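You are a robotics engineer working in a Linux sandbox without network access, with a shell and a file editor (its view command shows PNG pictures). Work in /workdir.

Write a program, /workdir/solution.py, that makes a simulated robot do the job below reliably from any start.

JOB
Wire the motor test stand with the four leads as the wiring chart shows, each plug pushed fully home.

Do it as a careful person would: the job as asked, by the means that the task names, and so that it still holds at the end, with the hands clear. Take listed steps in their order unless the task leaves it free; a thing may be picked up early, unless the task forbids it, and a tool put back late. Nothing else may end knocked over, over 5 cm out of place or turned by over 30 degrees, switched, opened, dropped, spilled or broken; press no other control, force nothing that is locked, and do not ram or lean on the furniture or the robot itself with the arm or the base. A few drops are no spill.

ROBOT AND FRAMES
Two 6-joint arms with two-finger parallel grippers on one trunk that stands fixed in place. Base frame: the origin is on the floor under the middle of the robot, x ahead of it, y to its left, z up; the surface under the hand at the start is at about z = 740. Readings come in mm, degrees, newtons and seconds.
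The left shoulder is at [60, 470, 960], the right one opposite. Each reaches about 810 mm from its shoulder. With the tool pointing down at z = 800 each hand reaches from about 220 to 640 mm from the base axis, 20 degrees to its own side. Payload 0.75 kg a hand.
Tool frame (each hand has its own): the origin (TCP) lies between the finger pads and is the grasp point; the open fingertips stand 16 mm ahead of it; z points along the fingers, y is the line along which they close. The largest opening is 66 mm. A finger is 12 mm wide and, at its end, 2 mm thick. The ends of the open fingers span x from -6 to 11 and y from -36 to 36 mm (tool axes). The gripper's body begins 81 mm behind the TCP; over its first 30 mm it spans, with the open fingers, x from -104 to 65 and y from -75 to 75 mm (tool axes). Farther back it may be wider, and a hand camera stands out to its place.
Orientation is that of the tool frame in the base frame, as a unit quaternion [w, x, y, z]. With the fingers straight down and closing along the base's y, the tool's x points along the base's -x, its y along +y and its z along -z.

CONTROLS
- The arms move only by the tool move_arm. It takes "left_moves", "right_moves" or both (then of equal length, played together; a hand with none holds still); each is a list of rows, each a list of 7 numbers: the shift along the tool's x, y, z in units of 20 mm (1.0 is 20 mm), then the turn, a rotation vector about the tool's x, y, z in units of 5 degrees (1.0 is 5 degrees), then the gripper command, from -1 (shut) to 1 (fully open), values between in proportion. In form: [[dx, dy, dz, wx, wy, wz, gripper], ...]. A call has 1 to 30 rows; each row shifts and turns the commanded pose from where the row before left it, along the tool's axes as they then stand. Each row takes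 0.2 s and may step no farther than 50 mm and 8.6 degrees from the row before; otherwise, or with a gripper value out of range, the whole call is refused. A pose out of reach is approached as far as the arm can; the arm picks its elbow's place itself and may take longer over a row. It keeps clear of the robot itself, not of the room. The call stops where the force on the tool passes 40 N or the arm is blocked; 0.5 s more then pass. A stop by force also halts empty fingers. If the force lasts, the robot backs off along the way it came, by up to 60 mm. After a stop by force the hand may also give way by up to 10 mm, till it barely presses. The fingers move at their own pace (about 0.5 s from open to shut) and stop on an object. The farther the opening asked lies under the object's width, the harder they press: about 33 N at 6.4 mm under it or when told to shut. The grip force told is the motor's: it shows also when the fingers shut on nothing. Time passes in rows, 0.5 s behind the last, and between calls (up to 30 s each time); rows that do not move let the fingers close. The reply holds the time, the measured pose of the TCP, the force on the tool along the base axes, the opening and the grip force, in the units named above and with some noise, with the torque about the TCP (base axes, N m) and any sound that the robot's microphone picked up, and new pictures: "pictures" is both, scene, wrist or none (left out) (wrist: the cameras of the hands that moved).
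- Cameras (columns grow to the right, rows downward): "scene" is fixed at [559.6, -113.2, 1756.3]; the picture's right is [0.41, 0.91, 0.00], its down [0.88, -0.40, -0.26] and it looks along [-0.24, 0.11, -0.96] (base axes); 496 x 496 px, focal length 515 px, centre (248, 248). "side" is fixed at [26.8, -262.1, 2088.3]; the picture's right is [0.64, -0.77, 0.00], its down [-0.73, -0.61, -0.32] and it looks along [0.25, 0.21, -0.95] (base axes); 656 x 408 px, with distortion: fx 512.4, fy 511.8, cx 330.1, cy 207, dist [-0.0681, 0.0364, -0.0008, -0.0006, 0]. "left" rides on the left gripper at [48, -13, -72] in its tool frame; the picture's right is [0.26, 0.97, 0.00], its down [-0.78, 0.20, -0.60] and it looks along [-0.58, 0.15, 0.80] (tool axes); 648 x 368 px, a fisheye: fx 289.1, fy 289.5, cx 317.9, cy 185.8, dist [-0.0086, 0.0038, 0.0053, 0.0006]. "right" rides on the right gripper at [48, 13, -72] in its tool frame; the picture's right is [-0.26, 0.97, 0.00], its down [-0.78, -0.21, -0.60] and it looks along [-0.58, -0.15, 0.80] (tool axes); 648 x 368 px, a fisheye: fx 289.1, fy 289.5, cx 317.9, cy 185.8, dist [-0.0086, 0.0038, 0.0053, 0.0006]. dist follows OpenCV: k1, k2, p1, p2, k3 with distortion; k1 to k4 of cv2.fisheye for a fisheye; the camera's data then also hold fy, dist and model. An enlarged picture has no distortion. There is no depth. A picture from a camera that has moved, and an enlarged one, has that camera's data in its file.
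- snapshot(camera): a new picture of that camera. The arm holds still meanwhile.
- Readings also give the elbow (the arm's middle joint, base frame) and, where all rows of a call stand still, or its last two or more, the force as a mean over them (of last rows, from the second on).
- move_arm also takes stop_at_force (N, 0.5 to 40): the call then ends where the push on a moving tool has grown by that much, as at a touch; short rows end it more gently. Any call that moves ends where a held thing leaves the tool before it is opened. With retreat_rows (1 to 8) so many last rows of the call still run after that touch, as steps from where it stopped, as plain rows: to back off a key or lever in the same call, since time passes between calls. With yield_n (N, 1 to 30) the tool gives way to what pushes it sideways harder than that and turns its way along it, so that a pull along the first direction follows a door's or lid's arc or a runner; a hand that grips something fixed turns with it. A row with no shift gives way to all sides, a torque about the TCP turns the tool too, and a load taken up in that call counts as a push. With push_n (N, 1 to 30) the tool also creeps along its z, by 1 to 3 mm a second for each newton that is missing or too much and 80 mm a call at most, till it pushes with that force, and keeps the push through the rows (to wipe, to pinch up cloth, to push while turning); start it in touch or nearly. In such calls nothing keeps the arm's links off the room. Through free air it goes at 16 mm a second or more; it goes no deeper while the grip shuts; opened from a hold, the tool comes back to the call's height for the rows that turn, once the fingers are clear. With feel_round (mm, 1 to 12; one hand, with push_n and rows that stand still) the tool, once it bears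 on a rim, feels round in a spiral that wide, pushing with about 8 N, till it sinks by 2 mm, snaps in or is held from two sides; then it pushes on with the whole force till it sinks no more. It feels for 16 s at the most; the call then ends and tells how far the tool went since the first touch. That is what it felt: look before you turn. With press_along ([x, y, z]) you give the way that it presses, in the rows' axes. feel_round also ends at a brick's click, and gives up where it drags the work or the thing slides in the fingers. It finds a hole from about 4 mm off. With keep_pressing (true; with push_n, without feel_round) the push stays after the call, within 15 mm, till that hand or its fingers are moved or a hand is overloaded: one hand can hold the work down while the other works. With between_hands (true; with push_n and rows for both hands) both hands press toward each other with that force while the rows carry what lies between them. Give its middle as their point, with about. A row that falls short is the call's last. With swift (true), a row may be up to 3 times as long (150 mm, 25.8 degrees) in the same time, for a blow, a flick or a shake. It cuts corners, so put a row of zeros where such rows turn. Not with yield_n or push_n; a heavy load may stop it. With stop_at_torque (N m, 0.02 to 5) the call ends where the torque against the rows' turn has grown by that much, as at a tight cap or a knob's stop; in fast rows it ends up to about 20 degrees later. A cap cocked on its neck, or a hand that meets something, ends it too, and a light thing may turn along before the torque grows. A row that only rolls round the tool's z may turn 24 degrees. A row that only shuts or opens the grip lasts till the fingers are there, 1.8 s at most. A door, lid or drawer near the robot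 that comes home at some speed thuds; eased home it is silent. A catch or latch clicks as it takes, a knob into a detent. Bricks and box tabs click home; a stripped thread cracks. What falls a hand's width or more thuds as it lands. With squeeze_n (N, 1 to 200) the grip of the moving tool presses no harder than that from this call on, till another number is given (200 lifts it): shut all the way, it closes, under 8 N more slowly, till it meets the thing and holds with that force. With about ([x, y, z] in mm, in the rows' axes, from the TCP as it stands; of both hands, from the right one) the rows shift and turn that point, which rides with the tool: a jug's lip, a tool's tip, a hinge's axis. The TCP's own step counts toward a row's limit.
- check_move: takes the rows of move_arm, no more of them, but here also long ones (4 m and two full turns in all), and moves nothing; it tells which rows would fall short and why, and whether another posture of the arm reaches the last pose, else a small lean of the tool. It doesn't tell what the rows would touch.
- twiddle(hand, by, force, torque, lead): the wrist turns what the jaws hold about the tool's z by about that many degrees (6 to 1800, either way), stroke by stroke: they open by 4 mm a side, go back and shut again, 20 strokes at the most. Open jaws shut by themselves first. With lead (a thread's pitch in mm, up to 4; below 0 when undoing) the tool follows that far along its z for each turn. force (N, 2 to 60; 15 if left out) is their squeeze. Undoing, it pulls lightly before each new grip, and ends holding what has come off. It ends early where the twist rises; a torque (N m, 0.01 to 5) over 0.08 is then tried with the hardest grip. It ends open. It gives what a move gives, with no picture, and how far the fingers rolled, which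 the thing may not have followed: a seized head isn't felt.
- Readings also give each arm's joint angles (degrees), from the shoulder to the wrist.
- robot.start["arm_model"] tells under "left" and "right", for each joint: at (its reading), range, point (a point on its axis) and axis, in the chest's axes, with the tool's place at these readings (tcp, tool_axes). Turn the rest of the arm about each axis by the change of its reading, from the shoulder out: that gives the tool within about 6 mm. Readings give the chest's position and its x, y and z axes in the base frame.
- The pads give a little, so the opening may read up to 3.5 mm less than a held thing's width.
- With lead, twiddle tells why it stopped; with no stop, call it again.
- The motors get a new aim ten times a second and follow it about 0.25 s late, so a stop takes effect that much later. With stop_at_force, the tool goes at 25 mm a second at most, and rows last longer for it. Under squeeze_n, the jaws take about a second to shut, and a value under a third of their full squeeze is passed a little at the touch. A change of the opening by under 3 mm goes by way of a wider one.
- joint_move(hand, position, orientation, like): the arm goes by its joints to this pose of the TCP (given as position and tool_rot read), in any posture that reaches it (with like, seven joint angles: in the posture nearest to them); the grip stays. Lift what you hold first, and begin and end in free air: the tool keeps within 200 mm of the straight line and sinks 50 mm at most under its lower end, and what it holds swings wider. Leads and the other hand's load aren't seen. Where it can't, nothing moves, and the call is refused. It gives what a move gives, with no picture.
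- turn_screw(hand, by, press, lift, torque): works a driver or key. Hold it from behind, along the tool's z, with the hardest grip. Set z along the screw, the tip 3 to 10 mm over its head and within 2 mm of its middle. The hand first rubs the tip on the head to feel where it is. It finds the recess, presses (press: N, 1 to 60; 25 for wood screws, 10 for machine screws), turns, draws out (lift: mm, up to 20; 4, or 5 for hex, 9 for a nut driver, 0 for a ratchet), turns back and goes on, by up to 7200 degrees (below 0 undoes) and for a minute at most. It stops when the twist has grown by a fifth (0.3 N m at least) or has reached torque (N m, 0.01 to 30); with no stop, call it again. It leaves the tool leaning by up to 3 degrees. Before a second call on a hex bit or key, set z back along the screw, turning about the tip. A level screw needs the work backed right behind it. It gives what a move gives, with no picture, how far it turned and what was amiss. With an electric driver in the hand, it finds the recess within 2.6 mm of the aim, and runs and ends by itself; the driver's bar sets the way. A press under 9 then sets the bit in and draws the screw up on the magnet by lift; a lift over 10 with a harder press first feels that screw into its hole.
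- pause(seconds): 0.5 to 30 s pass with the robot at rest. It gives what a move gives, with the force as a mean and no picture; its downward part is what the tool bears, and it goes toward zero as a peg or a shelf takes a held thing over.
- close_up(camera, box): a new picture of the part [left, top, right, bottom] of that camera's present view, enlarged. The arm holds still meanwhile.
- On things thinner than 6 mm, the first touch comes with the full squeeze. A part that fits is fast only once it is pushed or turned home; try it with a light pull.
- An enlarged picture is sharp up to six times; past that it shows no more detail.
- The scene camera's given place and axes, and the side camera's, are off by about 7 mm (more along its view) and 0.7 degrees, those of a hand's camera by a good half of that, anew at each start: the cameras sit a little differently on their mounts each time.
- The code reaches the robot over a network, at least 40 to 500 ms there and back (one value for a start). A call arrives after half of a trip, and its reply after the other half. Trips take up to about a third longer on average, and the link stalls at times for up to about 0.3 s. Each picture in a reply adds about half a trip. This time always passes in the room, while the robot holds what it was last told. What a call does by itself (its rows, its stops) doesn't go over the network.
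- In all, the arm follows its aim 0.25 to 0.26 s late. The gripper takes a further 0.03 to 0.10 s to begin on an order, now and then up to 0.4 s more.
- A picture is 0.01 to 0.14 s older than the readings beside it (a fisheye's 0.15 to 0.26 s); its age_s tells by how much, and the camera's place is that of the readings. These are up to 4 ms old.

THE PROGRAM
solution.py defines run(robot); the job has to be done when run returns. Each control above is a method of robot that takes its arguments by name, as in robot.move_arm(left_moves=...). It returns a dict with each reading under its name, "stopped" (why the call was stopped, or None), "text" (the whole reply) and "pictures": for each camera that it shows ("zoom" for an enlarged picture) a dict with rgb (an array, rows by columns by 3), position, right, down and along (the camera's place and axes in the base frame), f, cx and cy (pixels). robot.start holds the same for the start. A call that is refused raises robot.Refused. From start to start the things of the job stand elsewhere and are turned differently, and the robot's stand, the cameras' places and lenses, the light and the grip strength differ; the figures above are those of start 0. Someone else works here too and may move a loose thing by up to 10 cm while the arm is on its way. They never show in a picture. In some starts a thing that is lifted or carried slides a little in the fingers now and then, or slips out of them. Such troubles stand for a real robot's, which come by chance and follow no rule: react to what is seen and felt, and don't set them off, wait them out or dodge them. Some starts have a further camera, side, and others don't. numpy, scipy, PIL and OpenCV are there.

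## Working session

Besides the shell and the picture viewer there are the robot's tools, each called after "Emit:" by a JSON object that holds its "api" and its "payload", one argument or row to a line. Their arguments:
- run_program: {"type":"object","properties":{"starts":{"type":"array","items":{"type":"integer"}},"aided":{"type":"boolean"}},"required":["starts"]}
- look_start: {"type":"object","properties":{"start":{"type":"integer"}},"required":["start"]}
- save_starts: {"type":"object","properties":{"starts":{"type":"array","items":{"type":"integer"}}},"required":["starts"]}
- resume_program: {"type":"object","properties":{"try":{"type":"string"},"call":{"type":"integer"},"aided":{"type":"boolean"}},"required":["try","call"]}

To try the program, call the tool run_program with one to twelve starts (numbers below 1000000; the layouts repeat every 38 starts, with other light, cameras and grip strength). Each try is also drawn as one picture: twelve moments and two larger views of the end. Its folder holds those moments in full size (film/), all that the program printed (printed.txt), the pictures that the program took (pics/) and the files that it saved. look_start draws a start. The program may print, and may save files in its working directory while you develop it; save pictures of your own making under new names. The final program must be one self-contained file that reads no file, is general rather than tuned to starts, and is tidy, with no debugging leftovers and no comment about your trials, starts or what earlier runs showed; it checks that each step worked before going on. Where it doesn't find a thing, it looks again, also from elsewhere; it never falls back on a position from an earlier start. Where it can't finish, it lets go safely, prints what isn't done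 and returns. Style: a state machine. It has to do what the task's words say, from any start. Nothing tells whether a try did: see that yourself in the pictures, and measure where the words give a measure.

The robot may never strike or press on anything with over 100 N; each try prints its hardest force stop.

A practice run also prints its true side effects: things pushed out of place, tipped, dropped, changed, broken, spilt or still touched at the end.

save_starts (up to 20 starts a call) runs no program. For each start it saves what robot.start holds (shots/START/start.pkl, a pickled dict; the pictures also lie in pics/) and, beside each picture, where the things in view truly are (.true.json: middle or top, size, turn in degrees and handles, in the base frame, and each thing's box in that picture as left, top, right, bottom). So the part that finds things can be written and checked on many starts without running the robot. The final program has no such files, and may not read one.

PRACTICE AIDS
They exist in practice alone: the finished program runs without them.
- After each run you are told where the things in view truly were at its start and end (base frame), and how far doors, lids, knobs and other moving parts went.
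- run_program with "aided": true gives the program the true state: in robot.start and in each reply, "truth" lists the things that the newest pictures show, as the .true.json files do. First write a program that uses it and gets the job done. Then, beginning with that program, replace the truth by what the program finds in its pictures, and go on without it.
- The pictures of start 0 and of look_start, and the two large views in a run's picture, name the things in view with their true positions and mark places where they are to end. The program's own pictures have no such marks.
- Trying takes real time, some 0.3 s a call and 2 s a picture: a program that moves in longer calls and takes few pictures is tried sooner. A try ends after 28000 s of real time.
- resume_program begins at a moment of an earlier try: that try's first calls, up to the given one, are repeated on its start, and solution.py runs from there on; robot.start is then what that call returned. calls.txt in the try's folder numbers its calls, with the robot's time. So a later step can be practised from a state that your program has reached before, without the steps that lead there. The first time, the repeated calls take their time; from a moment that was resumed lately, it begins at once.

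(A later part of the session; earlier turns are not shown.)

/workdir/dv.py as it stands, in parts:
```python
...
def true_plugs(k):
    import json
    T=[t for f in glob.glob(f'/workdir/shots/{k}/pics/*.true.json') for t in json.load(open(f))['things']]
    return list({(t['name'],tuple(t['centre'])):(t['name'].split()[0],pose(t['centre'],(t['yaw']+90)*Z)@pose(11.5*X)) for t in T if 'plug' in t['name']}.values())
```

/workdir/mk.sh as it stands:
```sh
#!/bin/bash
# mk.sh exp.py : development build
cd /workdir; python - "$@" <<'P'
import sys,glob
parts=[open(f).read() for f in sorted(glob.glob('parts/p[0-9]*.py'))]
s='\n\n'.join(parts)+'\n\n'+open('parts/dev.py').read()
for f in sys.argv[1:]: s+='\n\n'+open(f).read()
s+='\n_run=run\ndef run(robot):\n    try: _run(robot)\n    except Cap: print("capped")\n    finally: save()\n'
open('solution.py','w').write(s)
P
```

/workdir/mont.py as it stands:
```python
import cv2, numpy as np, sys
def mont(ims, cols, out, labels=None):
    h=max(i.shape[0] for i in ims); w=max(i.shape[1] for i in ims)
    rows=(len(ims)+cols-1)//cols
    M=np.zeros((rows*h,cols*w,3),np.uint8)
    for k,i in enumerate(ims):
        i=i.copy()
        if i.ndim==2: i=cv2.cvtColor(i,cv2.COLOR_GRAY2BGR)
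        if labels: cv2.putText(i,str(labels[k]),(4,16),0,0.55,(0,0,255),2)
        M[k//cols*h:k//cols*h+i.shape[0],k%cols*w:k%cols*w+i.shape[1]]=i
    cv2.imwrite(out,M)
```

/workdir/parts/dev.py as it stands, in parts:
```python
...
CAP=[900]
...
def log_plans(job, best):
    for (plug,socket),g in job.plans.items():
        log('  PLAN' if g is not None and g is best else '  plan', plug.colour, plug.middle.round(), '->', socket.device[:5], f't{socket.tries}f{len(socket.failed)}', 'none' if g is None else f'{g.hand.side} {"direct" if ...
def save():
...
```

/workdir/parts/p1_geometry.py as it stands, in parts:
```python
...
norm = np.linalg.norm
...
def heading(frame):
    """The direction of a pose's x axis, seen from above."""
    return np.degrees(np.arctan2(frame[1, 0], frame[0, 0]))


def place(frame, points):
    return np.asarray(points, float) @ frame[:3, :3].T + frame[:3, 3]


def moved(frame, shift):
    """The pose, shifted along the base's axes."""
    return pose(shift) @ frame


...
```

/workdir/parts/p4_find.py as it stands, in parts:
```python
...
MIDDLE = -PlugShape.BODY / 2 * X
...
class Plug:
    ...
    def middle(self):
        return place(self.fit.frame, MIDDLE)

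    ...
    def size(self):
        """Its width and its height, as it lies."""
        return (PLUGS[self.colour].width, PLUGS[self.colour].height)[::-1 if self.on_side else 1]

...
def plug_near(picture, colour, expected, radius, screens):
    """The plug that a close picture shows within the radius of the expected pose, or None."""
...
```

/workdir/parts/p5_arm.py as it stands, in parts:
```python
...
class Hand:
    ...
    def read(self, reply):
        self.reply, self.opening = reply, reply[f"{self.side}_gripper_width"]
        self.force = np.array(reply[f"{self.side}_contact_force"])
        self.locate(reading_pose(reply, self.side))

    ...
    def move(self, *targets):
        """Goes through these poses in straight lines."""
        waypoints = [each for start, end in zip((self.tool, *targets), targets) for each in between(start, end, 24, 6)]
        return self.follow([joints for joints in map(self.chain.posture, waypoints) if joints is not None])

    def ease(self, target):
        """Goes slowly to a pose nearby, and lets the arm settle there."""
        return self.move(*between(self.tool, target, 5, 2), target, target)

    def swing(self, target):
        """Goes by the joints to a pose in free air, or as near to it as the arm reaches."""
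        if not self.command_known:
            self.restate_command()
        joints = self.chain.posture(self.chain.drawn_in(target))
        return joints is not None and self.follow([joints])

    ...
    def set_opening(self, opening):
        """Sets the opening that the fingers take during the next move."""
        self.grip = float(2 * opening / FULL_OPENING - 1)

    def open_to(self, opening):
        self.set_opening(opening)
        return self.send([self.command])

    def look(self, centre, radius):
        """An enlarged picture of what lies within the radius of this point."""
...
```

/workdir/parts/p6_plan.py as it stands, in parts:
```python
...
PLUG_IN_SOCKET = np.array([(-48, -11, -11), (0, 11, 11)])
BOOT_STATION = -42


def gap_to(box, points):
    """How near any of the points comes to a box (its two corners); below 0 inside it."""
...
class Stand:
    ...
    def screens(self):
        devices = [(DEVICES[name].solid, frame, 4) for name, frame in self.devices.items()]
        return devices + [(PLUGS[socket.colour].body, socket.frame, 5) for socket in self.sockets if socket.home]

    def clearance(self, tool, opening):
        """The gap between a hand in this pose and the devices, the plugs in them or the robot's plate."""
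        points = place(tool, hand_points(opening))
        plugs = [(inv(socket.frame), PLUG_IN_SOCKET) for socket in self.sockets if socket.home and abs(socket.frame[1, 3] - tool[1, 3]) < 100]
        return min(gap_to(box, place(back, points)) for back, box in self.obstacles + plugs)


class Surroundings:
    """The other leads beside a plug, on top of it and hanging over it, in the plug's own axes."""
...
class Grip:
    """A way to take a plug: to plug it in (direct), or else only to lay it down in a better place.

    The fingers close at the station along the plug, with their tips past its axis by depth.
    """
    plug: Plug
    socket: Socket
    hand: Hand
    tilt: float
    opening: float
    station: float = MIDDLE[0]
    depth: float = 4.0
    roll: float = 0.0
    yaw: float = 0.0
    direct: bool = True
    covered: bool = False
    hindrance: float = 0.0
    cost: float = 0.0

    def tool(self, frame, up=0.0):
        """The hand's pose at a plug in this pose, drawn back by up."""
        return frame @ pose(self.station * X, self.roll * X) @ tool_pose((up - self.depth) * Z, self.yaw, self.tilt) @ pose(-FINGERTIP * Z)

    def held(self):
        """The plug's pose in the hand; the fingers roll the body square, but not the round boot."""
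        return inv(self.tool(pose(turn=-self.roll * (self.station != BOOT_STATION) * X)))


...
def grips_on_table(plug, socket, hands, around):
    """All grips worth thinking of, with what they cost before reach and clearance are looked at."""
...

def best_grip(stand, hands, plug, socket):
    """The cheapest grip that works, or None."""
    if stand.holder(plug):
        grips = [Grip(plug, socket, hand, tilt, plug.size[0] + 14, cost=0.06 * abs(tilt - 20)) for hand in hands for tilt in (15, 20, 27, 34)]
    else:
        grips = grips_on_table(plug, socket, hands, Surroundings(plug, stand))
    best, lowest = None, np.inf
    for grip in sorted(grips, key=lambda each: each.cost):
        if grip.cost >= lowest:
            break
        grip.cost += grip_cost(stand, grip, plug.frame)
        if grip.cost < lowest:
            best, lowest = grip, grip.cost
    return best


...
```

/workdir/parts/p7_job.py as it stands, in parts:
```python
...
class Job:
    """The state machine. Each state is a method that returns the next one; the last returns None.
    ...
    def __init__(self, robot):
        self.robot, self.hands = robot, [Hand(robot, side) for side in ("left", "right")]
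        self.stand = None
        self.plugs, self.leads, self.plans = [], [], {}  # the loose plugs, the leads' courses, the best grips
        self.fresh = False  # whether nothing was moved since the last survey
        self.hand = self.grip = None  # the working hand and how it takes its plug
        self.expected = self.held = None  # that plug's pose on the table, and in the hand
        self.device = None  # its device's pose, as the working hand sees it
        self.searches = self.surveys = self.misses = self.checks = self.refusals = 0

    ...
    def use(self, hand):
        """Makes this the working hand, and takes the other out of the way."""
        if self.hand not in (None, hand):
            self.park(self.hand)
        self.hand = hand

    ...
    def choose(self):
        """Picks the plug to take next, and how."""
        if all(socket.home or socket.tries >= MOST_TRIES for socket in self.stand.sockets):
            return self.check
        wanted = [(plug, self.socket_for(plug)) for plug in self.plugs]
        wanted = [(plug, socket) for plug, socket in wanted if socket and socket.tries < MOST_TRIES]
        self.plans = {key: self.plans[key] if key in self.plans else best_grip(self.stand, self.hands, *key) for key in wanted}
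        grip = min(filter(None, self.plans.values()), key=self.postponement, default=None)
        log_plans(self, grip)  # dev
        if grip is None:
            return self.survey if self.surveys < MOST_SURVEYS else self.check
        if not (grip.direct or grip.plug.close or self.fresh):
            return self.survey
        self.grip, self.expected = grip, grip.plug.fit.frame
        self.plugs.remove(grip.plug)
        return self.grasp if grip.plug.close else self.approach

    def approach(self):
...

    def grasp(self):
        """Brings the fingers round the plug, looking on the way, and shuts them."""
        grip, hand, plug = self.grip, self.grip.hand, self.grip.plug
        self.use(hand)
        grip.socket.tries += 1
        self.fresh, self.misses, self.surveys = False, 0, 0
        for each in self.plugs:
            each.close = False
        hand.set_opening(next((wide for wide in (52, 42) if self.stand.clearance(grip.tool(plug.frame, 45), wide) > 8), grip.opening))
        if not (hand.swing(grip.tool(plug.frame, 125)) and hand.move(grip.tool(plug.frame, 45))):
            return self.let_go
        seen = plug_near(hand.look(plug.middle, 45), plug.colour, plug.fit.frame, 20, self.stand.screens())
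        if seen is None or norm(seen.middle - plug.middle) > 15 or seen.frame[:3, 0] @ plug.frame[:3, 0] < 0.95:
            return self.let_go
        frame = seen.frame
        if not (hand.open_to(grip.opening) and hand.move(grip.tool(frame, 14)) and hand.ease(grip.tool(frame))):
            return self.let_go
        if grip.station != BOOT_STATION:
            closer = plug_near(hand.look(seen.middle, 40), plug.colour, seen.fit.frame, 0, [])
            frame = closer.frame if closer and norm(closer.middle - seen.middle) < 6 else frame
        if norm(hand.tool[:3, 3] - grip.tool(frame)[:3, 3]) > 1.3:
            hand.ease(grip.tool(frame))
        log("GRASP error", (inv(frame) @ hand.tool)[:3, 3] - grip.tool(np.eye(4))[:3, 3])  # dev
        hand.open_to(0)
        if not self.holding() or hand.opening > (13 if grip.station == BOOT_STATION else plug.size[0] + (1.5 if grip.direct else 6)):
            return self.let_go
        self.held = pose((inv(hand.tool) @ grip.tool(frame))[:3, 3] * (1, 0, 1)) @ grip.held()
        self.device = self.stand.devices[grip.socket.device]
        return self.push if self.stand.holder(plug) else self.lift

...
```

```bash
cd /workdir; cat parts/p3_fit.py; cat t6.py; cat seg.py summ2.py ov.py; ls runs | tail -30; ls runs/024* | head -40
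```

```text
# ---------------------------------------------------------------------------- pictures

MAP_BORDER = 160


class Picture:
    """An enlarged picture from a hand camera, with the pose of the tool that took it."""

    def __init__(self, data, tool, mount, opening, white):
        self.rgb = data["rgb"].astype(np.float32)
        self.f, self.centre = data["f"], np.array([data["cx"], data["cy"]]) - 0.5
        self.tool, self.camera, self.opening, self.white = tool, tool @ mount, opening, white
        self.eye = self.camera[:3, 3]
        smooth = cv2.GaussianBlur(self.rgb, (0, 0), 1.0)
        self.slopes = [cv2.Sobel(smooth, cv2.CV_32F, *axis) / 8 for axis in ((1, 0), (0, 1))]
        self.noise = max(0.15, 1.5 * float(np.median(np.abs(self.slopes[0].mean(axis=2)))))

    def project(self, points):
        local = (points - self.eye) @ self.camera[:3, :3]
        return self.f * local[..., :2] / np.maximum(local[..., 2:], 1.0) + self.centre

    def shows(self, points, border=3):
        pixels = self.project(points)
        ahead = (points - self.eye) @ self.camera[:3, 2] > 5
        return ahead & (pixels >= border).all(axis=-1) & (pixels < len(self.rgb) - border).all(axis=-1)

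    def at_height(self, pixels, height):
        """The points at this height that these pixels show."""
        rays = np.c_[(pixels - self.centre) / self.f, np.ones(len(pixels))] @ self.camera[:3, :3].T
        return self.eye + rays * (height - self.eye[2]) / np.minimum(rays[:, 2:], -0.1)

    def scale_at(self, point):
        """Pixels to a millimetre at this point."""
        return self.f / max((point - self.eye) @ self.camera[:3, 2], 1.0)

    def fingers(self, margin):
        """The hand's own fingers, as things that hide others."""
        return [(FINGERS[side], self.tool @ pose(side * Y * self.opening / 2), margin) for side in (-1, 1)]

    def values(self, image, points):
        """What this image, of the picture's size, holds where these points show."""
        return sample(image, self.project(points)[None])[0]

    def hidden(self, points, screens):
        """Which points lie behind any of the screens: (solid, its pose, margin)."""
        result = np.zeros(len(points), bool)
        for solid, frame, margin in screens:
            back = inv(frame)
            result |= solid.hides(place(back, self.eye), place(back, points), margin)
        return result

    @cached_property
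    def masks(self):
        """How well each pixel has each lead's colour, or is black (0 to 1), judged against the table."""
        relative = (cv2.GaussianBlur(self.rgb, (0, 0), 1.3) + 4) / (self.white + 4)
        red, blue = np.log(relative[..., 0] / relative[..., 1]), np.log(relative[..., 2] / relative[..., 1])
        level = relative.max(axis=-1)
        table = (np.hypot(red, blue) < 0.06) & (level > 0.5)
        if table.mean() > 0.15:
            red, blue = red - np.median(red[table]), blue - np.median(blue[table])
        tests = {
            "orange": [(red - 0.24) / 0.08, (red + 0.25 * blue) / 0.08, (level - 0.26) / 0.06],
            "yellow": [(-blue - 0.3) / 0.1, (0.04 - 0.25 * blue - red) / 0.08, (red + 0.18) / 0.08, (level - 0.26) / 0.06],
            "green": [(-red - 0.27) / 0.1, (0.02 - blue) / 0.06, (level - 0.17) / 0.05],
            "grey": [(blue - red - 0.07) / 0.05, (blue - 0.03) / 0.04, (red + 0.28) / 0.08, (level - 0.35) / 0.08],
            "black": [(0.42 - level) / 0.1],
        }
        return {name: np.clip(0.5 + 0.5 * np.min(each, axis=0), 0, 1).astype(np.float32) for name, each in tests.items()}

    @cached_property
    def thick_masks(self):
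        """For each lead, where its colour lies as thick as a plug's body."""
        scale = self.scale_at(self.at_height(np.full((1, 2), len(self.rgb) / 2), TABLE)[0])
        disc = cv2.getStructuringElement(cv2.MORPH_ELLIPSE, (2 * int(4.8 * scale) + 1,) * 2)
        return {colour: cv2.morphologyEx((self.masks[colour] > 0.5).astype(np.uint8), cv2.MORPH_OPEN, disc) for colour in PLUGS}

    @cached_property
    def edge_maps(self):
        """At half size: how well an edge lies near each pixel, for 16 directions and 8 unsigned ones."""
        dx, dy = (slope.mean(axis=2) for slope in self.slopes)
        strength = np.maximum(np.hypot(dx, dy) - 2 * self.noise, 0)
        strength, direction = strength / (strength + 4 * self.noise), np.arctan2(dy, dx)
        maps = [strength * np.clip(6 * np.cos(direction - k * np.pi / 8) - 4.8, 0, 1).astype(np.float32) for k in range(16)]
        maps = [cv2.dilate(each, np.ones((3, 3)))[::2, ::2] for each in maps]
        maps += [np.maximum(maps[k], maps[k + 8]) for k in range(8)]
        maps = [cv2.GaussianBlur(each, (0, 0), 0.8) - cv2.blur(each, (21, 21)) for each in maps]
        return np.pad(np.array(maps), ((0, 0), (MAP_BORDER,) * 2, (MAP_BORDER,) * 2))


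def sample(image, pixels):
    pixels = pixels.astype(np.float32)
    return cv2.remap(image, pixels[..., 0], pixels[..., 1], cv2.INTER_LINEAR, borderMode=cv2.BORDER_REPLICATE)


@dataclass
class Marks:
    """Points along a model's visible edges, with each edge's inward direction in the picture."""
    points: np.ndarray
    pixels: np.ndarray
    inward: np.ndarray
    kinds: np.ndarray


def marks_of(picture, frame, groups, spacing):
    """Spreads marks over groups of edges: (edges in the model's axes, kind, screens)."""
    found = []
    for edges, kind, screens in groups:
        ends = place(frame, edges)
        span = np.diff(picture.project(ends), axis=1)[:, 0]
        counts = np.clip(np.round(norm(span, axis=1) / spacing), 0, 60).astype(int)
        counts[norm(span, axis=1) > spacing / 4] = np.maximum(counts, 1)[norm(span, axis=1) > spacing / 4]
        which = np.repeat(np.arange(len(ends)), counts)
        share = (np.arange(len(which)) - np.repeat(np.cumsum(counts) - counts, counts) + 0.5) / counts[which]
        points = ends[which, 0] + share[:, None] * (ends[which, 1] - ends[which, 0])
        along = unit(picture.project(points + 0.1 * unit(ends[which, 1] - ends[which, 0])) - picture.project(points))
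        keep = picture.shows(points) & ~picture.hidden(points, screens)
        found.append((points[keep], (along[:, ::-1] * (1, -1))[keep], np.full(keep.sum(), kind)))
    points, inward, kinds = (np.concatenate(part) for part in zip(*found))
    return Marks(points, picture.project(points), inward, kinds)


def edge_strength(picture, marks, pixels):
    """How strongly the picture shows each mark's kind of edge at these pixels (marks x places x 2)."""
    dx, dy = (sample(slope, pixels) for slope in picture.slopes)
    nx, ny = marks.inward[:, 0, None, None], marks.inward[:, 1, None, None]
    across, along = dx * nx + dy * ny, dx * ny - dy * nx
    sign = np.select([marks.kinds == BRIGHT, marks.kinds == DARK], [1, -1], 0)[:, None]
    strength = np.where(sign != 0, sign * across.mean(axis=2), np.sqrt((across ** 2).mean(axis=2)))
    return strength, np.sqrt((along ** 2).mean(axis=2))


def edges_near(picture, marks, reach, mask):
    """The edges that each mark could belong to: their offsets along its inward direction, and weights."""
    steps = np.arange(-reach - 1, reach + 2.0)
    line = marks.pixels[:, None] + steps[None, :, None] * marks.inward[:, None]
    tangent = marks.inward[:, None, ::-1] * (1, -1)
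    strength, skew = np.mean([edge_strength(picture, marks, line + k * tangent) for k in (-2.5, 0, 2.5)], axis=0)
    before, middle, after = strength[:, :-2], strength[:, 1:-1], strength[:, 2:]
    peak = (middle > before) & (middle >= after)
    offsets = steps[1:-1] + np.where(peak, 0.5 * (after - before) / np.maximum(2 * middle - before - after, 1e-6), 0)
    clear = np.maximum(middle - skew[:, 1:-1] - picture.noise, 0)
    weights = peak * clear / (clear + 4 * picture.noise)
    if mask is not None:
        inner, outer = (sample(mask, line[:, 1:-1] + k * marks.inward[:, None]) for k in (3, -3))
        weights *= np.where((marks.kinds == RIM)[:, None], np.clip(1.5 * (inner - outer) + 0.05 * inner, 0, 1), 1)
        weights *= np.where((marks.kinds == CREASE)[:, None], np.maximum(inner, outer), 1)
    return offsets, weights


@dataclass
class Fit:
    """A fitted pose, with the marks used and how far each was confirmed by an edge (0 to 1)."""
    frame: np.ndarray
    marks: Marks
    confirmed: np.ndarray
    cost: float = 0.0

    def share(self, *kinds):
        chosen = np.isin(self.marks.kinds, kinds) if kinds else np.ones(len(self.confirmed), bool)
        return float(self.confirmed[chosen].mean()) if chosen.sum() >= 6 else 0.0

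    def gain(self):
        return float((self.confirmed - 0.35).sum())


def fit_edges(picture, model, start, expected, pivot, spread, reaches, mask=None):
    """Fits a model's pose to a picture's edges, beginning at the pose start.

    model(picture, frame, reach) gives the groups of edges. The pose is held near the expected one:
    spread says how far it may be shifted along, and turned about, the axes of the pose pivot.
    """
    frame, back, stiffness = start, inv(pivot), 1 / np.array(spread, float) ** 2
    for reach in reaches:
        marks = marks_of(picture, frame, model(picture, frame, reach), 7)
        if len(marks.points) < 12:
            return Fit(frame, marks, np.zeros(len(marks.points)))
        offsets, weights = edges_near(picture, marks, reach, mask)
        nudges = [pivot @ pose(row[:3], row[3:]) @ back for row in 0.01 * np.eye(6)]
        rates = np.stack([((picture.project(place(nudge, marks.points)) - marks.pixels) * marks.inward).sum(axis=1)
                          for nudge in nudges], axis=1) / 0.01
        change = back @ frame @ inv(expected) @ pivot
        so_far, step = np.r_[change[:3, 3], turn_of(change)], np.zeros(6)
        for width in np.geomspace(reach / 2, max(reach / 6, 0.7), 8):
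            pull = weights * np.exp(-0.5 * ((offsets - (rates @ step)[:, None]) / width) ** 2)
            total = pull.sum(axis=1)
            goal, trust = (pull * offsets).sum(axis=1) / (total + 1e-9), total / (total + 0.15)
            weighted = rates.T * trust / (1 + 0.2 * width ** 2)
            step = np.linalg.solve(weighted @ rates + np.diag(stiffness), weighted @ goal - stiffness * so_far)
        frame = pivot @ pose(step[:3], step[3:]) @ back @ frame
    near = np.abs(offsets - (rates @ step)[:, None]) < 1.3
    return Fit(frame, marks, np.clip(3 * (weights * near).max(axis=1), 0, 1), float((so_far + step) ** 2 @ stiffness))


def match_outline(picture, model, frame, radius, count=3):
    """Slides, turns and scales a model's outline over a picture: the poses that match best."""
    marks = marks_of(picture, frame, model(picture, frame, 20), 12)
    if len(marks.points) < 12:
        return []
    middle, reach = marks.points.mean(axis=0), int(min(radius / 2, MAP_BORDER - 50))
    sight, found = unit(middle - picture.eye), []
    angles = np.arctan2(marks.inward[:, 1], marks.inward[:, 0]) + np.pi * (marks.kinds == DARK)
    for twist, further in itertools.product(np.arange(-7.5, 8, 2.5), (-0.1, -0.05, 0, 0.05, 0.1)):
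        change = pose(middle + further * (middle - picture.eye), twist * sight) @ pose(-middle)
        pixels = np.round(picture.project(place(change, marks.points)) / 2).astype(int) + MAP_BORDER - reach
        pixels = np.clip(pixels, 0, picture.edge_maps.shape[1] - 2 * reach - 1)
        layers = np.round((angles + np.radians(twist)) * 8 / np.pi).astype(int)
        layers = np.where(marks.kinds <= DARK, layers % 16, 16 + layers % 8)
        score = sum(picture.edge_maps[k, v:v + 2 * reach + 1, u:u + 2 * reach + 1] for k, (u, v) in zip(layers, pixels))
        peaks = np.argwhere(score >= cv2.dilate(score, np.ones((9, 9))))
        for v, u in peaks[np.argsort(-score[tuple(peaks.T)])[:count]]:
            slide = 2 * np.array([u - reach, v - reach]) / picture.scale_at(place(change, middle))
            found.append((float(score[v, u]), moved(change @ frame, picture.camera[:3, :2] @ slide)))
    best = []
    for _, candidate in sorted(found, key=lambda each: -each[0]):
        if all(norm(picture.project(candidate[:3, 3]) - picture.project(other[:3, 3])) > 10 for other in best):
            best.append(candidate)
    return best[:count]
exec(open('dv.py').read())
exec(open('parts/dev.py').read().replace("open('log.txt','w',buffering=1)","sys.stdout"))
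show=lambda *a:None
class R: Refused=KeyError
for k,dx,ys in ((1,479,(47,-262,272)),(15,470,(105,-205,330)),(17,529,(145,-165,374)),(3,480,(100,-210,325))):
    r=R(); r.start=pickle.load(open(f'shots/{k}/start.pkl','rb')); J=Job(r); J.stand=Stand({n:standing(dx,y,0) for n,y in zip(DEVICES,ys)})
    L,_=load(f'016_start{k}'); seen=[]; tp=true_plugs(k)
    for i in (2,3,6,7,10,11,14,15):
        pic=picture_of(L[i])
        seen+=[plug_at(pic,c,p) for c in PLUGS for p in thick_spots(pic,c,[]) if 150<p[0]<560]
    for c,T in tp:
        p=max([s for s in seen if s.colour==c and norm(s.fit.frame[:2,3]-T[:2,3])<60],key=Plug.quality)
        C=T@inv(p.frame); pic=p.picture; import copy; pic=copy.copy(pic); pic.tool,pic.camera=C@pic.tool,C@pic.camera; pic.eye=pic.camera[:3,3]; p.fit.frame=C@p.fit.frame
        J.plugs.append(Plug(c,p.fit,pic))
    t=time.time(); print(k,J.choose().__name__,time.time()-t)
import sys,re,glob
d=sorted(glob.glob(f'runs/{sys.argv[1]}'))[-1]; a,b=float(sys.argv[2]),float(sys.argv[3]); t=0
for l in open(d+'/log.txt'):
    m=re.match(r'   (\d+\.\d) [lr] at',l)
    if m: t=float(m[1])
    if a<=t<=b and not l.startswith('  plan') and l.strip(): print(re.sub(r' +',' ',l.rstrip()).replace('[ ','[')[:int(sys.argv[4]) if len(sys.argv)>4 else 170])
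"""only the plugs whose handling was not the plain sequence"""
import sys,re,subprocess
out=subprocess.run(['python','summ.py',*sys.argv[1:]],capture_output=True,text=True).stdout
for l in out.split('\n'):
    l=re.sub(r'\[\d+ \w+ -?0\.[0-3]\d\] ','',l)
    if re.search(r': grasp lift carry align push (\(snap\) )?release (NOTE.*)?(approach (survey approach )?|check finish report )$',l) or l.startswith('prepare find_devices survey approach'): continue
    l=re.sub(r'LAY at \[ ?(\d+)\S* +(-?\d+)\S* \S+ ?\] (-?\d+)\S*',r'LAY(\1,\2,\3)',l).replace('grasp lift carry align push','GLCAP').replace(' yaw 0','').replace(' roll 0','')
    l=re.sub(r'(survey ){3,}','survey* ',l)
    if l: print(l[:330])
import sys,glob,cv2
from mont import mont
run=sys.argv[1]; a=int(sys.argv[2]) if len(sys.argv)>2 else 0; b=int(sys.argv[3]) if len(sys.argv)>3 else 9999; size=int(sys.argv[4]) if len(sys.argv)>4 else 380
d=sorted(glob.glob(f'/workdir/runs/{run}'))[-1]
fs=[f for f in sorted(glob.glob(d+'/o/*.jpg')) if a<=int(f.split('/')[-1].split('_')[0])<=b and (len(sys.argv)<6 or sys.argv[5] in f)]
mont([cv2.resize(cv2.imread(f),(size,size),interpolation=cv2.INTER_AREA) for f in fs],min(len(fs),1600//size),'/workdir/v/a.png',[f.split('/')[-1][:-4] for f in fs]); print(d,len(fs))
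019_start9
020_start0
020_start2
020_start6
020_start9
021_start2
021_start6
021_start7
021_start9
022_start1
022_start12
022_start15
022_start17
022_start22
022_start26
022_start3
022_start33
023_start15
024_start0
024_start1
024_start10
024_start11
024_start13
024_start15
024_start23
024_start27
024_start35
024_start4
024_start5
024_start8
runs/024_start0:
log.txt
o
pics
printed.txt
solution.py

runs/024_start1:
calls.txt
film
film.png
log.pkl
log.txt
o
pics
printed.txt
solution.py

runs/024_start10:
log.txt
o
pics
printed.txt
solution.py

runs/024_start11:
log.txt
o
pics
printed.txt
solution.py

runs/024_start13:
calls.txt
film
film.png
log.pkl
log.txt
o
pics
```

```bash
cd /workdir; for s in 5 8; do echo == $s; grep -n "green" runs/024_start$s/log.txt | cut -c1-200 | awk 'NR<8 || NR%6==0' | head -24; ls shots/$s shots/$s/pics; done; cat dv.py
```

```text
== 5
53:     green [292.1  358.54 744.74] 81 1.00 
56:     green [ 188.76 -246.91  746.2 ] -100 0.97 
62:  plan green [292. 359. 745.] -> servo t0f0 left direct st -17 op 37 dep 3.3 roll 0 tilt 20 yaw 0 hind 0.0 cost 0.0 post 8.9 
65:  plan green [ 189. -247.  746.] -> motor t0f0 none
75:  plan green [292. 359. 745.] -> servo t0f0 left direct st -17 op 37 dep 3.3 roll 0 tilt 20 yaw 0 hind 0.0 cost 0.0 post 8.9 
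78:  plan green [ 189. -247.  746.] -> motor t0f0 none
162:  plan green [292. 359. 745.] -> servo t0f0 left direct st -17 op 37 dep 3.3 roll 0 tilt 20 yaw 0 hind 0.0 cost 0.0 post 8.9 
196:  plan green [ 190. -247.  747.] -> motor t0f0 none
305:  plan green [ 190. -247.  747.] -> motor t0f0 none
416:  plan green [ 194. -247.  744.] -> motor t0f0 none
517:  plan green [ 194. -247.  744.] -> motor t0f0 none
686:  plan green [ 194. -247.  744.] -> motor t0f0 none
770:  [155] inspect green 0.00 0.98: share 0.84 n 239 cost 0.6 [486.2 173.1 774.4] hd 0.3 [-0.1  0.4]
800:  plan green [ 194. -247.  747.] -> motor t0f0 none
840:  plan green [ 194. -248.  747.] -> motor t0f0 none
shots/5:
pics
start.pkl

shots/5/pics:
000_left.json
000_left.png
000_left.true.json
000_right.json
000_right.png
000_right.true.json
000_scene.json
000_scene.png
000_scene.true.json
000_side.json
000_side.png
000_side.true.json
== 8
56:     green [247.54 388.47 745.05] 86 0.93 
59:     green [ 202.13 -221.49  744.97] -95 0.95 
65:  plan green [248. 388. 745.] -> servo t0f0 left direct st -17 op 37 dep 1.3 roll 7 tilt 15 yaw 0 hind 0.0 cost 3.9 post 8.9 
68:  plan green [ 202. -221.  745.] -> motor t0f0 right SHIFT st -42 op 17 dep 1.7 roll -26 tilt 0 yaw 0 hind 0.0 cost 18.5 post 8.7 
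78:  plan green [248. 388. 745.] -> servo t0f0 left direct st -17 op 37 dep 1.3 roll 7 tilt 15 yaw 0 hind 0.0 cost 3.9 post 8.9 
80:  plan green [ 202. -221.  745.] -> motor t0f0 right SHIFT st -42 op 17 dep 1.7 roll -26 tilt 0 yaw 0 hind 0.0 cost 18.5 post 8.7 
161:  plan green [248. 388. 745.] -> servo t0f0 left direct st -17 op 37 dep 1.3 roll 7 tilt 15 yaw 0 hind 0.0 cost 3.9 post 8.9 
191:  plan green [ 202. -222.  745.] -> motor t0f0 right SHIFT st -42 op 17 dep 1.7 roll -26 tilt 0 yaw 0 hind 0.0 cost 18.5 post 8.7 
300:  plan green [ 202. -222.  745.] -> motor t0f0 right SHIFT st -42 op 17 dep 1.7 roll -26 tilt 0 yaw 0 hind 0.0 cost 18.5 post 6.7 
479:  plan green [ 202. -222.  745.] -> motor t0f0 right SHIFT st -42 op 17 dep 1.7 roll -26 tilt 0 yaw 0 hind 0.0 cost 18.5 post 2.7 
579:  plan green [ 202. -222.  745.] -> motor t0f0 right SHIFT st -42 op 17 dep 1.7 roll -26 tilt 0 yaw 0 hind 0.0 cost 18.5 post 2.7 
678:  plan green [ 202. -222.  745.] -> motor t0f0 right SHIFT st -42 op 17 dep 1.7 roll -26 tilt 0 yaw 0 hind 2.6 cost 20.9 post 3.8 
757:  [153] inspect green 0.07 0.92: share 0.83 n 269 cost 2.8 [479.7 172.7 775.4] hd -0.2 [1.4 0. ]
779:  plan green [ 201. -226.  744.] -> motor t0f0 none
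811:  PLAN green [ 201. -227.  744.] -> motor t0f0 right SHIFT st -42 op 17 dep 1.7 roll -26 tilt 0 yaw 0 hind 0.0 cost 18.9 post -2.0 
837:  plan green [ 201. -226.  744.] -> motor t0f0 none
873:  [203] inspect green 0.01 0.94: share 0.90 n 521 cost 0.0 [479.  142.5 775.3] hd -0.2 [0.1 0.6]
shots/8:
pics
start.pkl

shots/8/pics:
000_left.json
000_left.png
000_left.true.json
000_right.json
000_right.png
000_right.true.json
000_scene.json
000_scene.png
000_scene.true.json
000_side.json
000_side.png
000_side.true.json
import pickle,sys,glob,time
for f in sorted(glob.glob('/workdir/parts/p[0-9]*.py')): exec(compile(open(f).read(),f,'exec'))
from mont import mont
from scipy.optimize import least_squares
np.set_printoptions(precision=2,suppress=True,linewidth=160)
def campose(c):
    T=np.eye(4); T[:3,:3]=Rotation.from_matrix(np.array([c['right'],c['down'],c['along']]).T).as_matrix(); T[:3,3]=c['position']; return T
def toolpose(c):
    T=np.eye(4); T[:3,:3]=c['R']; T[:3,3]=c['p']; return T
def draw(pic,marks,conf=None,size=648,im=None):
    if im is None: im=(255*(pic.rgb[...,::-1]/255)**.8).astype(np.uint8).copy()
    for i,p in enumerate(marks.pixels):
        cv2.circle(im,(int(p[0]*16),int(p[1]*16)),int(18*(648/size)**.7),(0,255,0) if conf is None or conf[i]>.5 else (0,0,255),-1,cv2.LINE_AA,4)
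    return cv2.resize(im,(size,size),interpolation=cv2.INTER_AREA)
def load(run):
    d=sorted(glob.glob(f'/workdir/runs/{run}'))[-1]; return pickle.load(open(d+'/log.pkl','rb'))
def picture_of(e):
    return Picture(dict(rgb=cv2.imdecode(e['jpg'],1),f=e['f'],cx=e['cx'],cy=e['cy']),e['tool'],e['mount'],e['w'],e['white'])
def true_plugs(k):
    import json
    T=[t for f in glob.glob(f'/workdir/shots/{k}/pics/*.true.json') for t in json.load(open(f))['things']]
    return list({(t['name'],tuple(t['centre'])):(t['name'].split()[0],pose(t['centre'],(t['yaw']+90)*Z)@pose(11.5*X)) for t in T if 'plug' in t['name']}.values())
```

View /workdir/runs/024_start5/film.png

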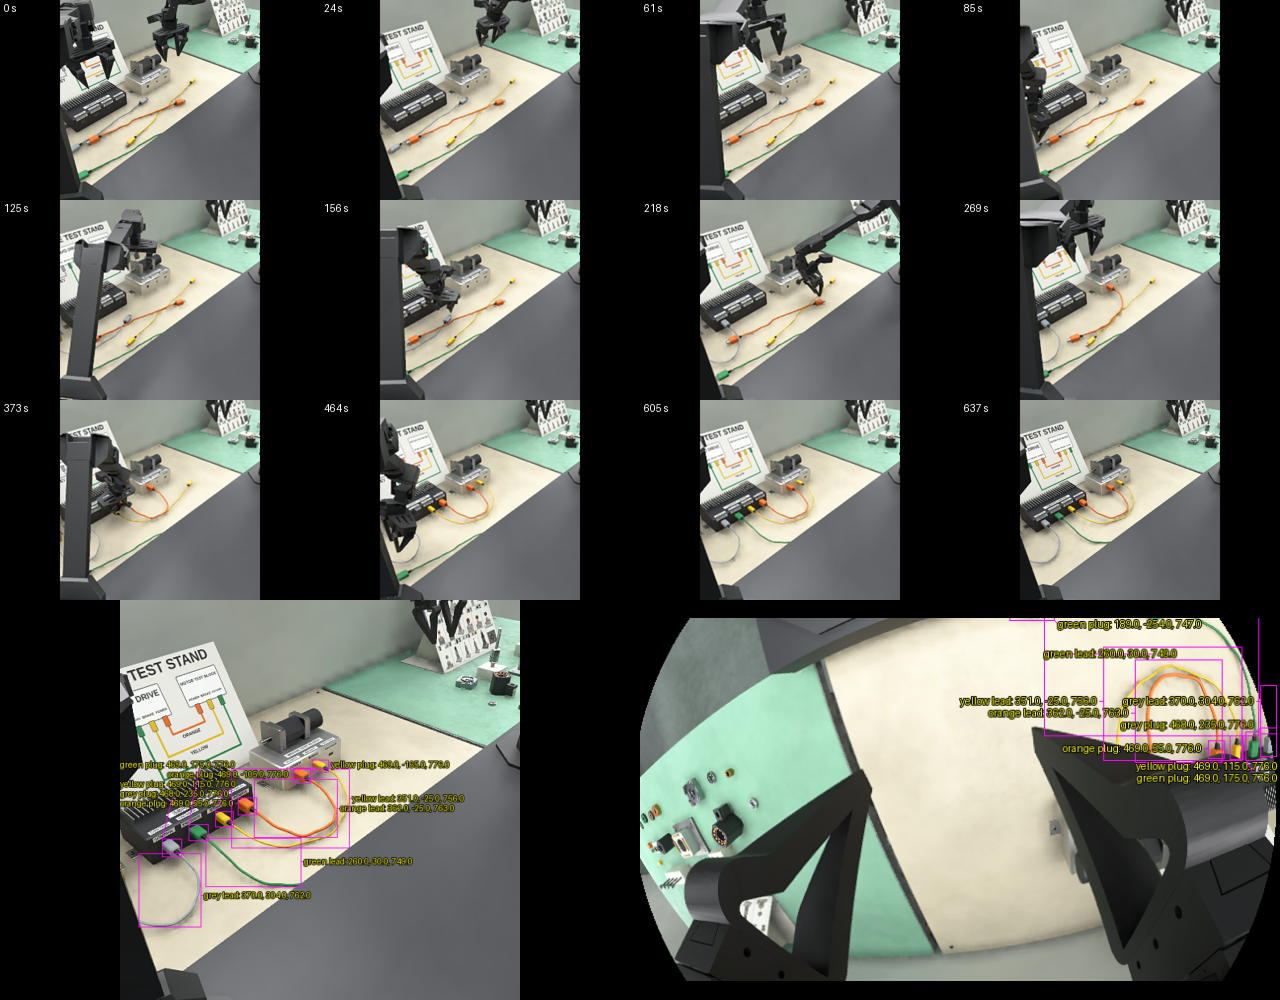

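```bash
cd /workdir; cat > t12.py <<'E'
exec(open('dv.py').read())
for k in range(38):
    tp=true_plugs(k)
    s=[f"{c} ({place(T,MIDDLE)[0]:.0f},{place(T,MIDDLE)[1]:.0f}) hd {heading(T):.0f}" for c,T in tp if place(T,MIDDLE)[0]<235]
    print(k,len(tp),s)
E
python t12.py; python ov.py '024_start5' 0 60 400 survey; ls runs/024_start5/o | head -40
```

```text
0 8 []
1 8 ['yellow (202,134) hd 104']
2 8 []
3 8 []
4 8 ['green (187,-268) hd -99']
5 8 ['green (190,-247) hd -99']
6 8 []
7 8 []
8 8 ['green (204,-223) hd -94']
9 8 []
10 8 ['green (226,-291) hd -95']
11 8 ['green (204,342) hd 90', 'green (200,-272) hd -90']
12 8 ['green (222,-413) hd -92']
13 8 ['green (201,323) hd 92', 'green (222,-292) hd -88']
14 8 []
15 8 ['yellow (198,120) hd 104', 'green (192,388) hd 93', 'green (226,-226) hd -87']
16 8 ['green (222,332) hd 103']
17 8 []
18 8 []
19 8 []
20 8 []
21 8 []
22 8 ['yellow (201,-296) hd -103']
23 8 ['yellow (197,-350) hd -97', 'green (235,-210) hd -67']
24 8 []
25 8 []
26 8 ['yellow (193,198) hd 101']
27 8 ['green (206,-216) hd -95']
28 8 []
29 8 []
30 8 []
31 8 []
32 8 ['green (231,273) hd 94']
33 8 []
34 8 []
35 8 ['green (212,-222) hd -96']
36 8 []
37 8 []
/workdir/runs/024_start5 16
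001_fingers.jpg
003_fingers.jpg
004_jog_box.jpg
005_servo_drive.jpg
007_motor_block.jpg
008_servo_drive.jpg
009_motor_block.jpg
010_motor_block.jpg
011_motor_block.jpg
012_jog_box.jpg
013_jog_box.jpg
014_jog_box.jpg
015_servo_drive.jpg
016_servo_drive.jpg
017_servo_drive.jpg
018_motor_block.jpg
019_survey.jpg
020_survey.jpg
021_survey.jpg
022_survey.jpg
023_survey.jpg
024_survey.jpg
025_survey.jpg
026_survey.jpg
027_grey_0.86.jpg
028_grey_0.89.jpg
029_grey_0.87.jpg
030_held.jpg
031_both.jpg
032_both.jpg
033_both.jpg
034_both.jpg
035_both.jpg
036_both.jpg
037_both.jpg
038_both.jpg
039_both.jpg
040_both.jpg
041_both.jpg
042_inspect_grey_-0.20_0.99.jpg
```

View /workdir/v/a.png

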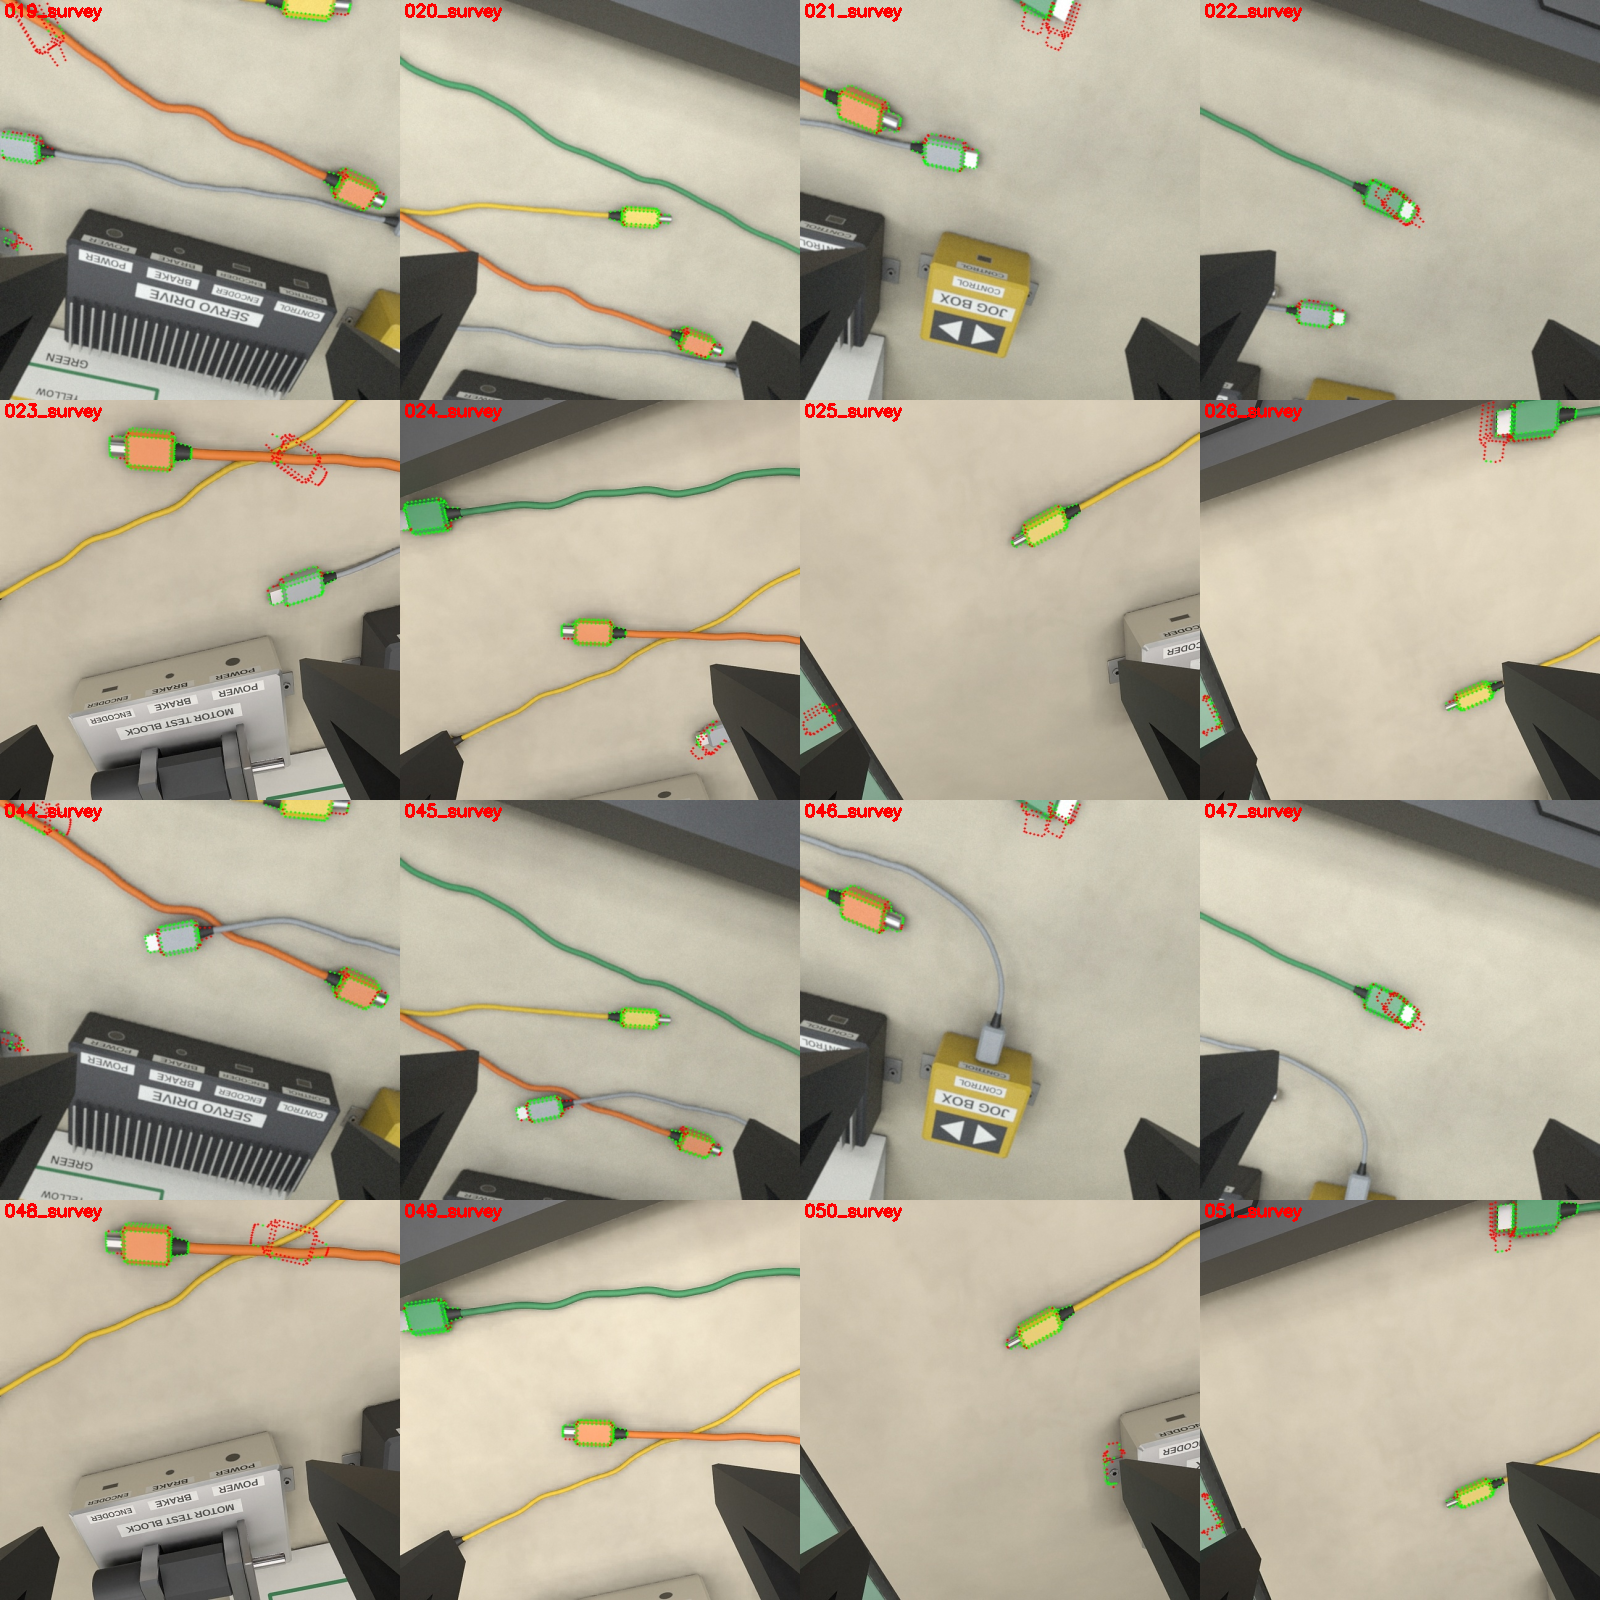

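```bash
cd /workdir; cp -r parts parts_old4; python - <<'E'
import re
p=open('parts/p6_plan.py').read()
p=p.replace('''    The fingers close at the station along the plug, with their tips past its axis by depth.
    """''','''    The fingers close at the station along the plug, with their tips past its axis by depth. With a
    slide, they don't close but stand on top of the plug and slide it that far along the base's x.
    """''')
p=p.replace('''    direct: bool = True
    covered: bool = False
    hindrance: float = 0.0
    cost: float = 0.0
''','''    direct: bool = True
    covered: bool = False
    hindrance: float = 0.0
    cost: float = 0.0
    slide: float = 0.0
''')
p=p.replace('''def best_grip(stand, hands, plug, socket):''','''def slides(plug, socket, hands):
    """The ways to slide a plug into the open from beside the robot's plate, where no finger gets behind it."""
    slide = OPEN_TABLE - plug.middle[0]
    if slide > 30:
        for hand, tilt, yaw in itertools.product(hands, (-20, -28, -36, -44), (90, -90, 60, -60, 0, 180)):
            depth = -plug.size[1] / 2 - 5 * np.sin(np.radians(abs(tilt)))
            cost = 6 + 0.03 * abs(tilt) + 0.02 * abs(abs(yaw) - 90) + 3 * sum(each.slide > 0 for each in socket.failed)
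            yield Grip(plug, socket, hand, tilt, 10, depth=depth, yaw=yaw, direct=False, cost=cost, slide=slide)


def best_grip(stand, hands, plug, socket):''')
p=p.replace("grips = grips_on_table(plug, socket, hands, Surroundings(plug, stand))","grips = [*grips_on_table(plug, socket, hands, Surroundings(plug, stand)), *slides(plug, socket, hands)]")
p=p.replace("BOOT_STATION = -42\n","BOOT_STATION = -42\nOPEN_TABLE = 270\n\"\"\"From this x on, the robot's plate doesn't hinder a grip.\"\"\"\n")
open('parts/p6_plan.py','w').write(p)

p=open('parts/p7_job.py').read()
p=p.replace('''        return self.grasp if grip.plug.close else self.approach
''','''        return self.reach if grip.plug.close else self.approach
''')
old=p[p.index("    def grasp(self):"):p.index("        if grip.station != BOOT_STATION:\n            closer")]
new='''    def reach(self):
        """Brings the fingers to the plug, looking on the way."""
        grip, hand, plug = self.grip, self.grip.hand, self.grip.plug
        self.use(hand)
        grip.socket.tries += 1
        self.fresh, self.misses, self.surveys = False, 0, 0
        for each in self.plugs:
            each.close = False
        hand.set_opening(next((wide for wide in (52, 42) if self.stand.clearance(grip.tool(plug.frame, 45), wide) > 8), grip.opening))
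        if not (hand.swing(grip.tool(plug.frame, 125)) and hand.move(grip.tool(plug.frame, 45))):
            return self.let_go
        seen = plug_near(hand.look(plug.middle, 45), plug.colour, plug.fit.frame, 20, self.stand.screens())
        if seen is None or norm(seen.middle - plug.middle) > 15 or seen.frame[:3, 0] @ plug.frame[:3, 0] < 0.95:
            return self.let_go
        self.seen = seen
        if not (hand.open_to(grip.opening) and hand.move(grip.tool(seen.frame, 14)) and hand.ease(grip.tool(seen.frame))):
            return self.let_go
        return self.slide if grip.slide else self.grasp

    def slide(self):
        """Presses lightly on top of the plug and slides it into the open."""
        grip, hand = self.grip, self.hand
        pressing = grip.tool(self.seen.frame, -4)
        if hand.ease(pressing) and hand.ease(moved(pressing, grip.slide * X)):
            self.expected = moved(self.seen.fit.frame, grip.slide / 2 * X)
        hand.move(moved(hand.tool, 20 * Z))
        return self.let_go

    def grasp(self):
        """Sets the fingers right after a last look, and shuts them."""
        grip, hand, plug, seen, frame = self.grip, self.hand, self.grip.plug, self.seen, self.seen.frame
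'''
p=p.replace(old,new)
p=p.replace("        self.expected = self.held = None  # that plug's pose on the table, and in the hand\n","        self.seen = None  # that plug as last seen from close by\n        self.expected = self.held = None  # its pose on the table, and in the hand\n")
open('parts/p7_job.py','w').write(p)
p=open('parts/dev.py').read()
p=p.replace('''{"direct" if g.direct else "SHIFT"}''','''{"direct" if g.direct else "SLIDE" if g.slide else "SHIFT"}''')
open('parts/dev.py','w').write(p)
E
cat > e8.py <<'E'
CAP[0]=260
_post=Job.postponement
Job.postponement=lambda s,g: -50 if g.slide else _post(s,g)
_reach=Job.reach
def reach(s):
    if not s.grip.slide: raise Cap
    return _reach(s)
Job.reach=reach
E
./mk.sh e8.py; python -c "import solution"; free -m
```

```text
               total        used        free      shared  buff/cache   available
Mem:            3984         426        3405          13         396        3557
Swap:              0           0           0
```

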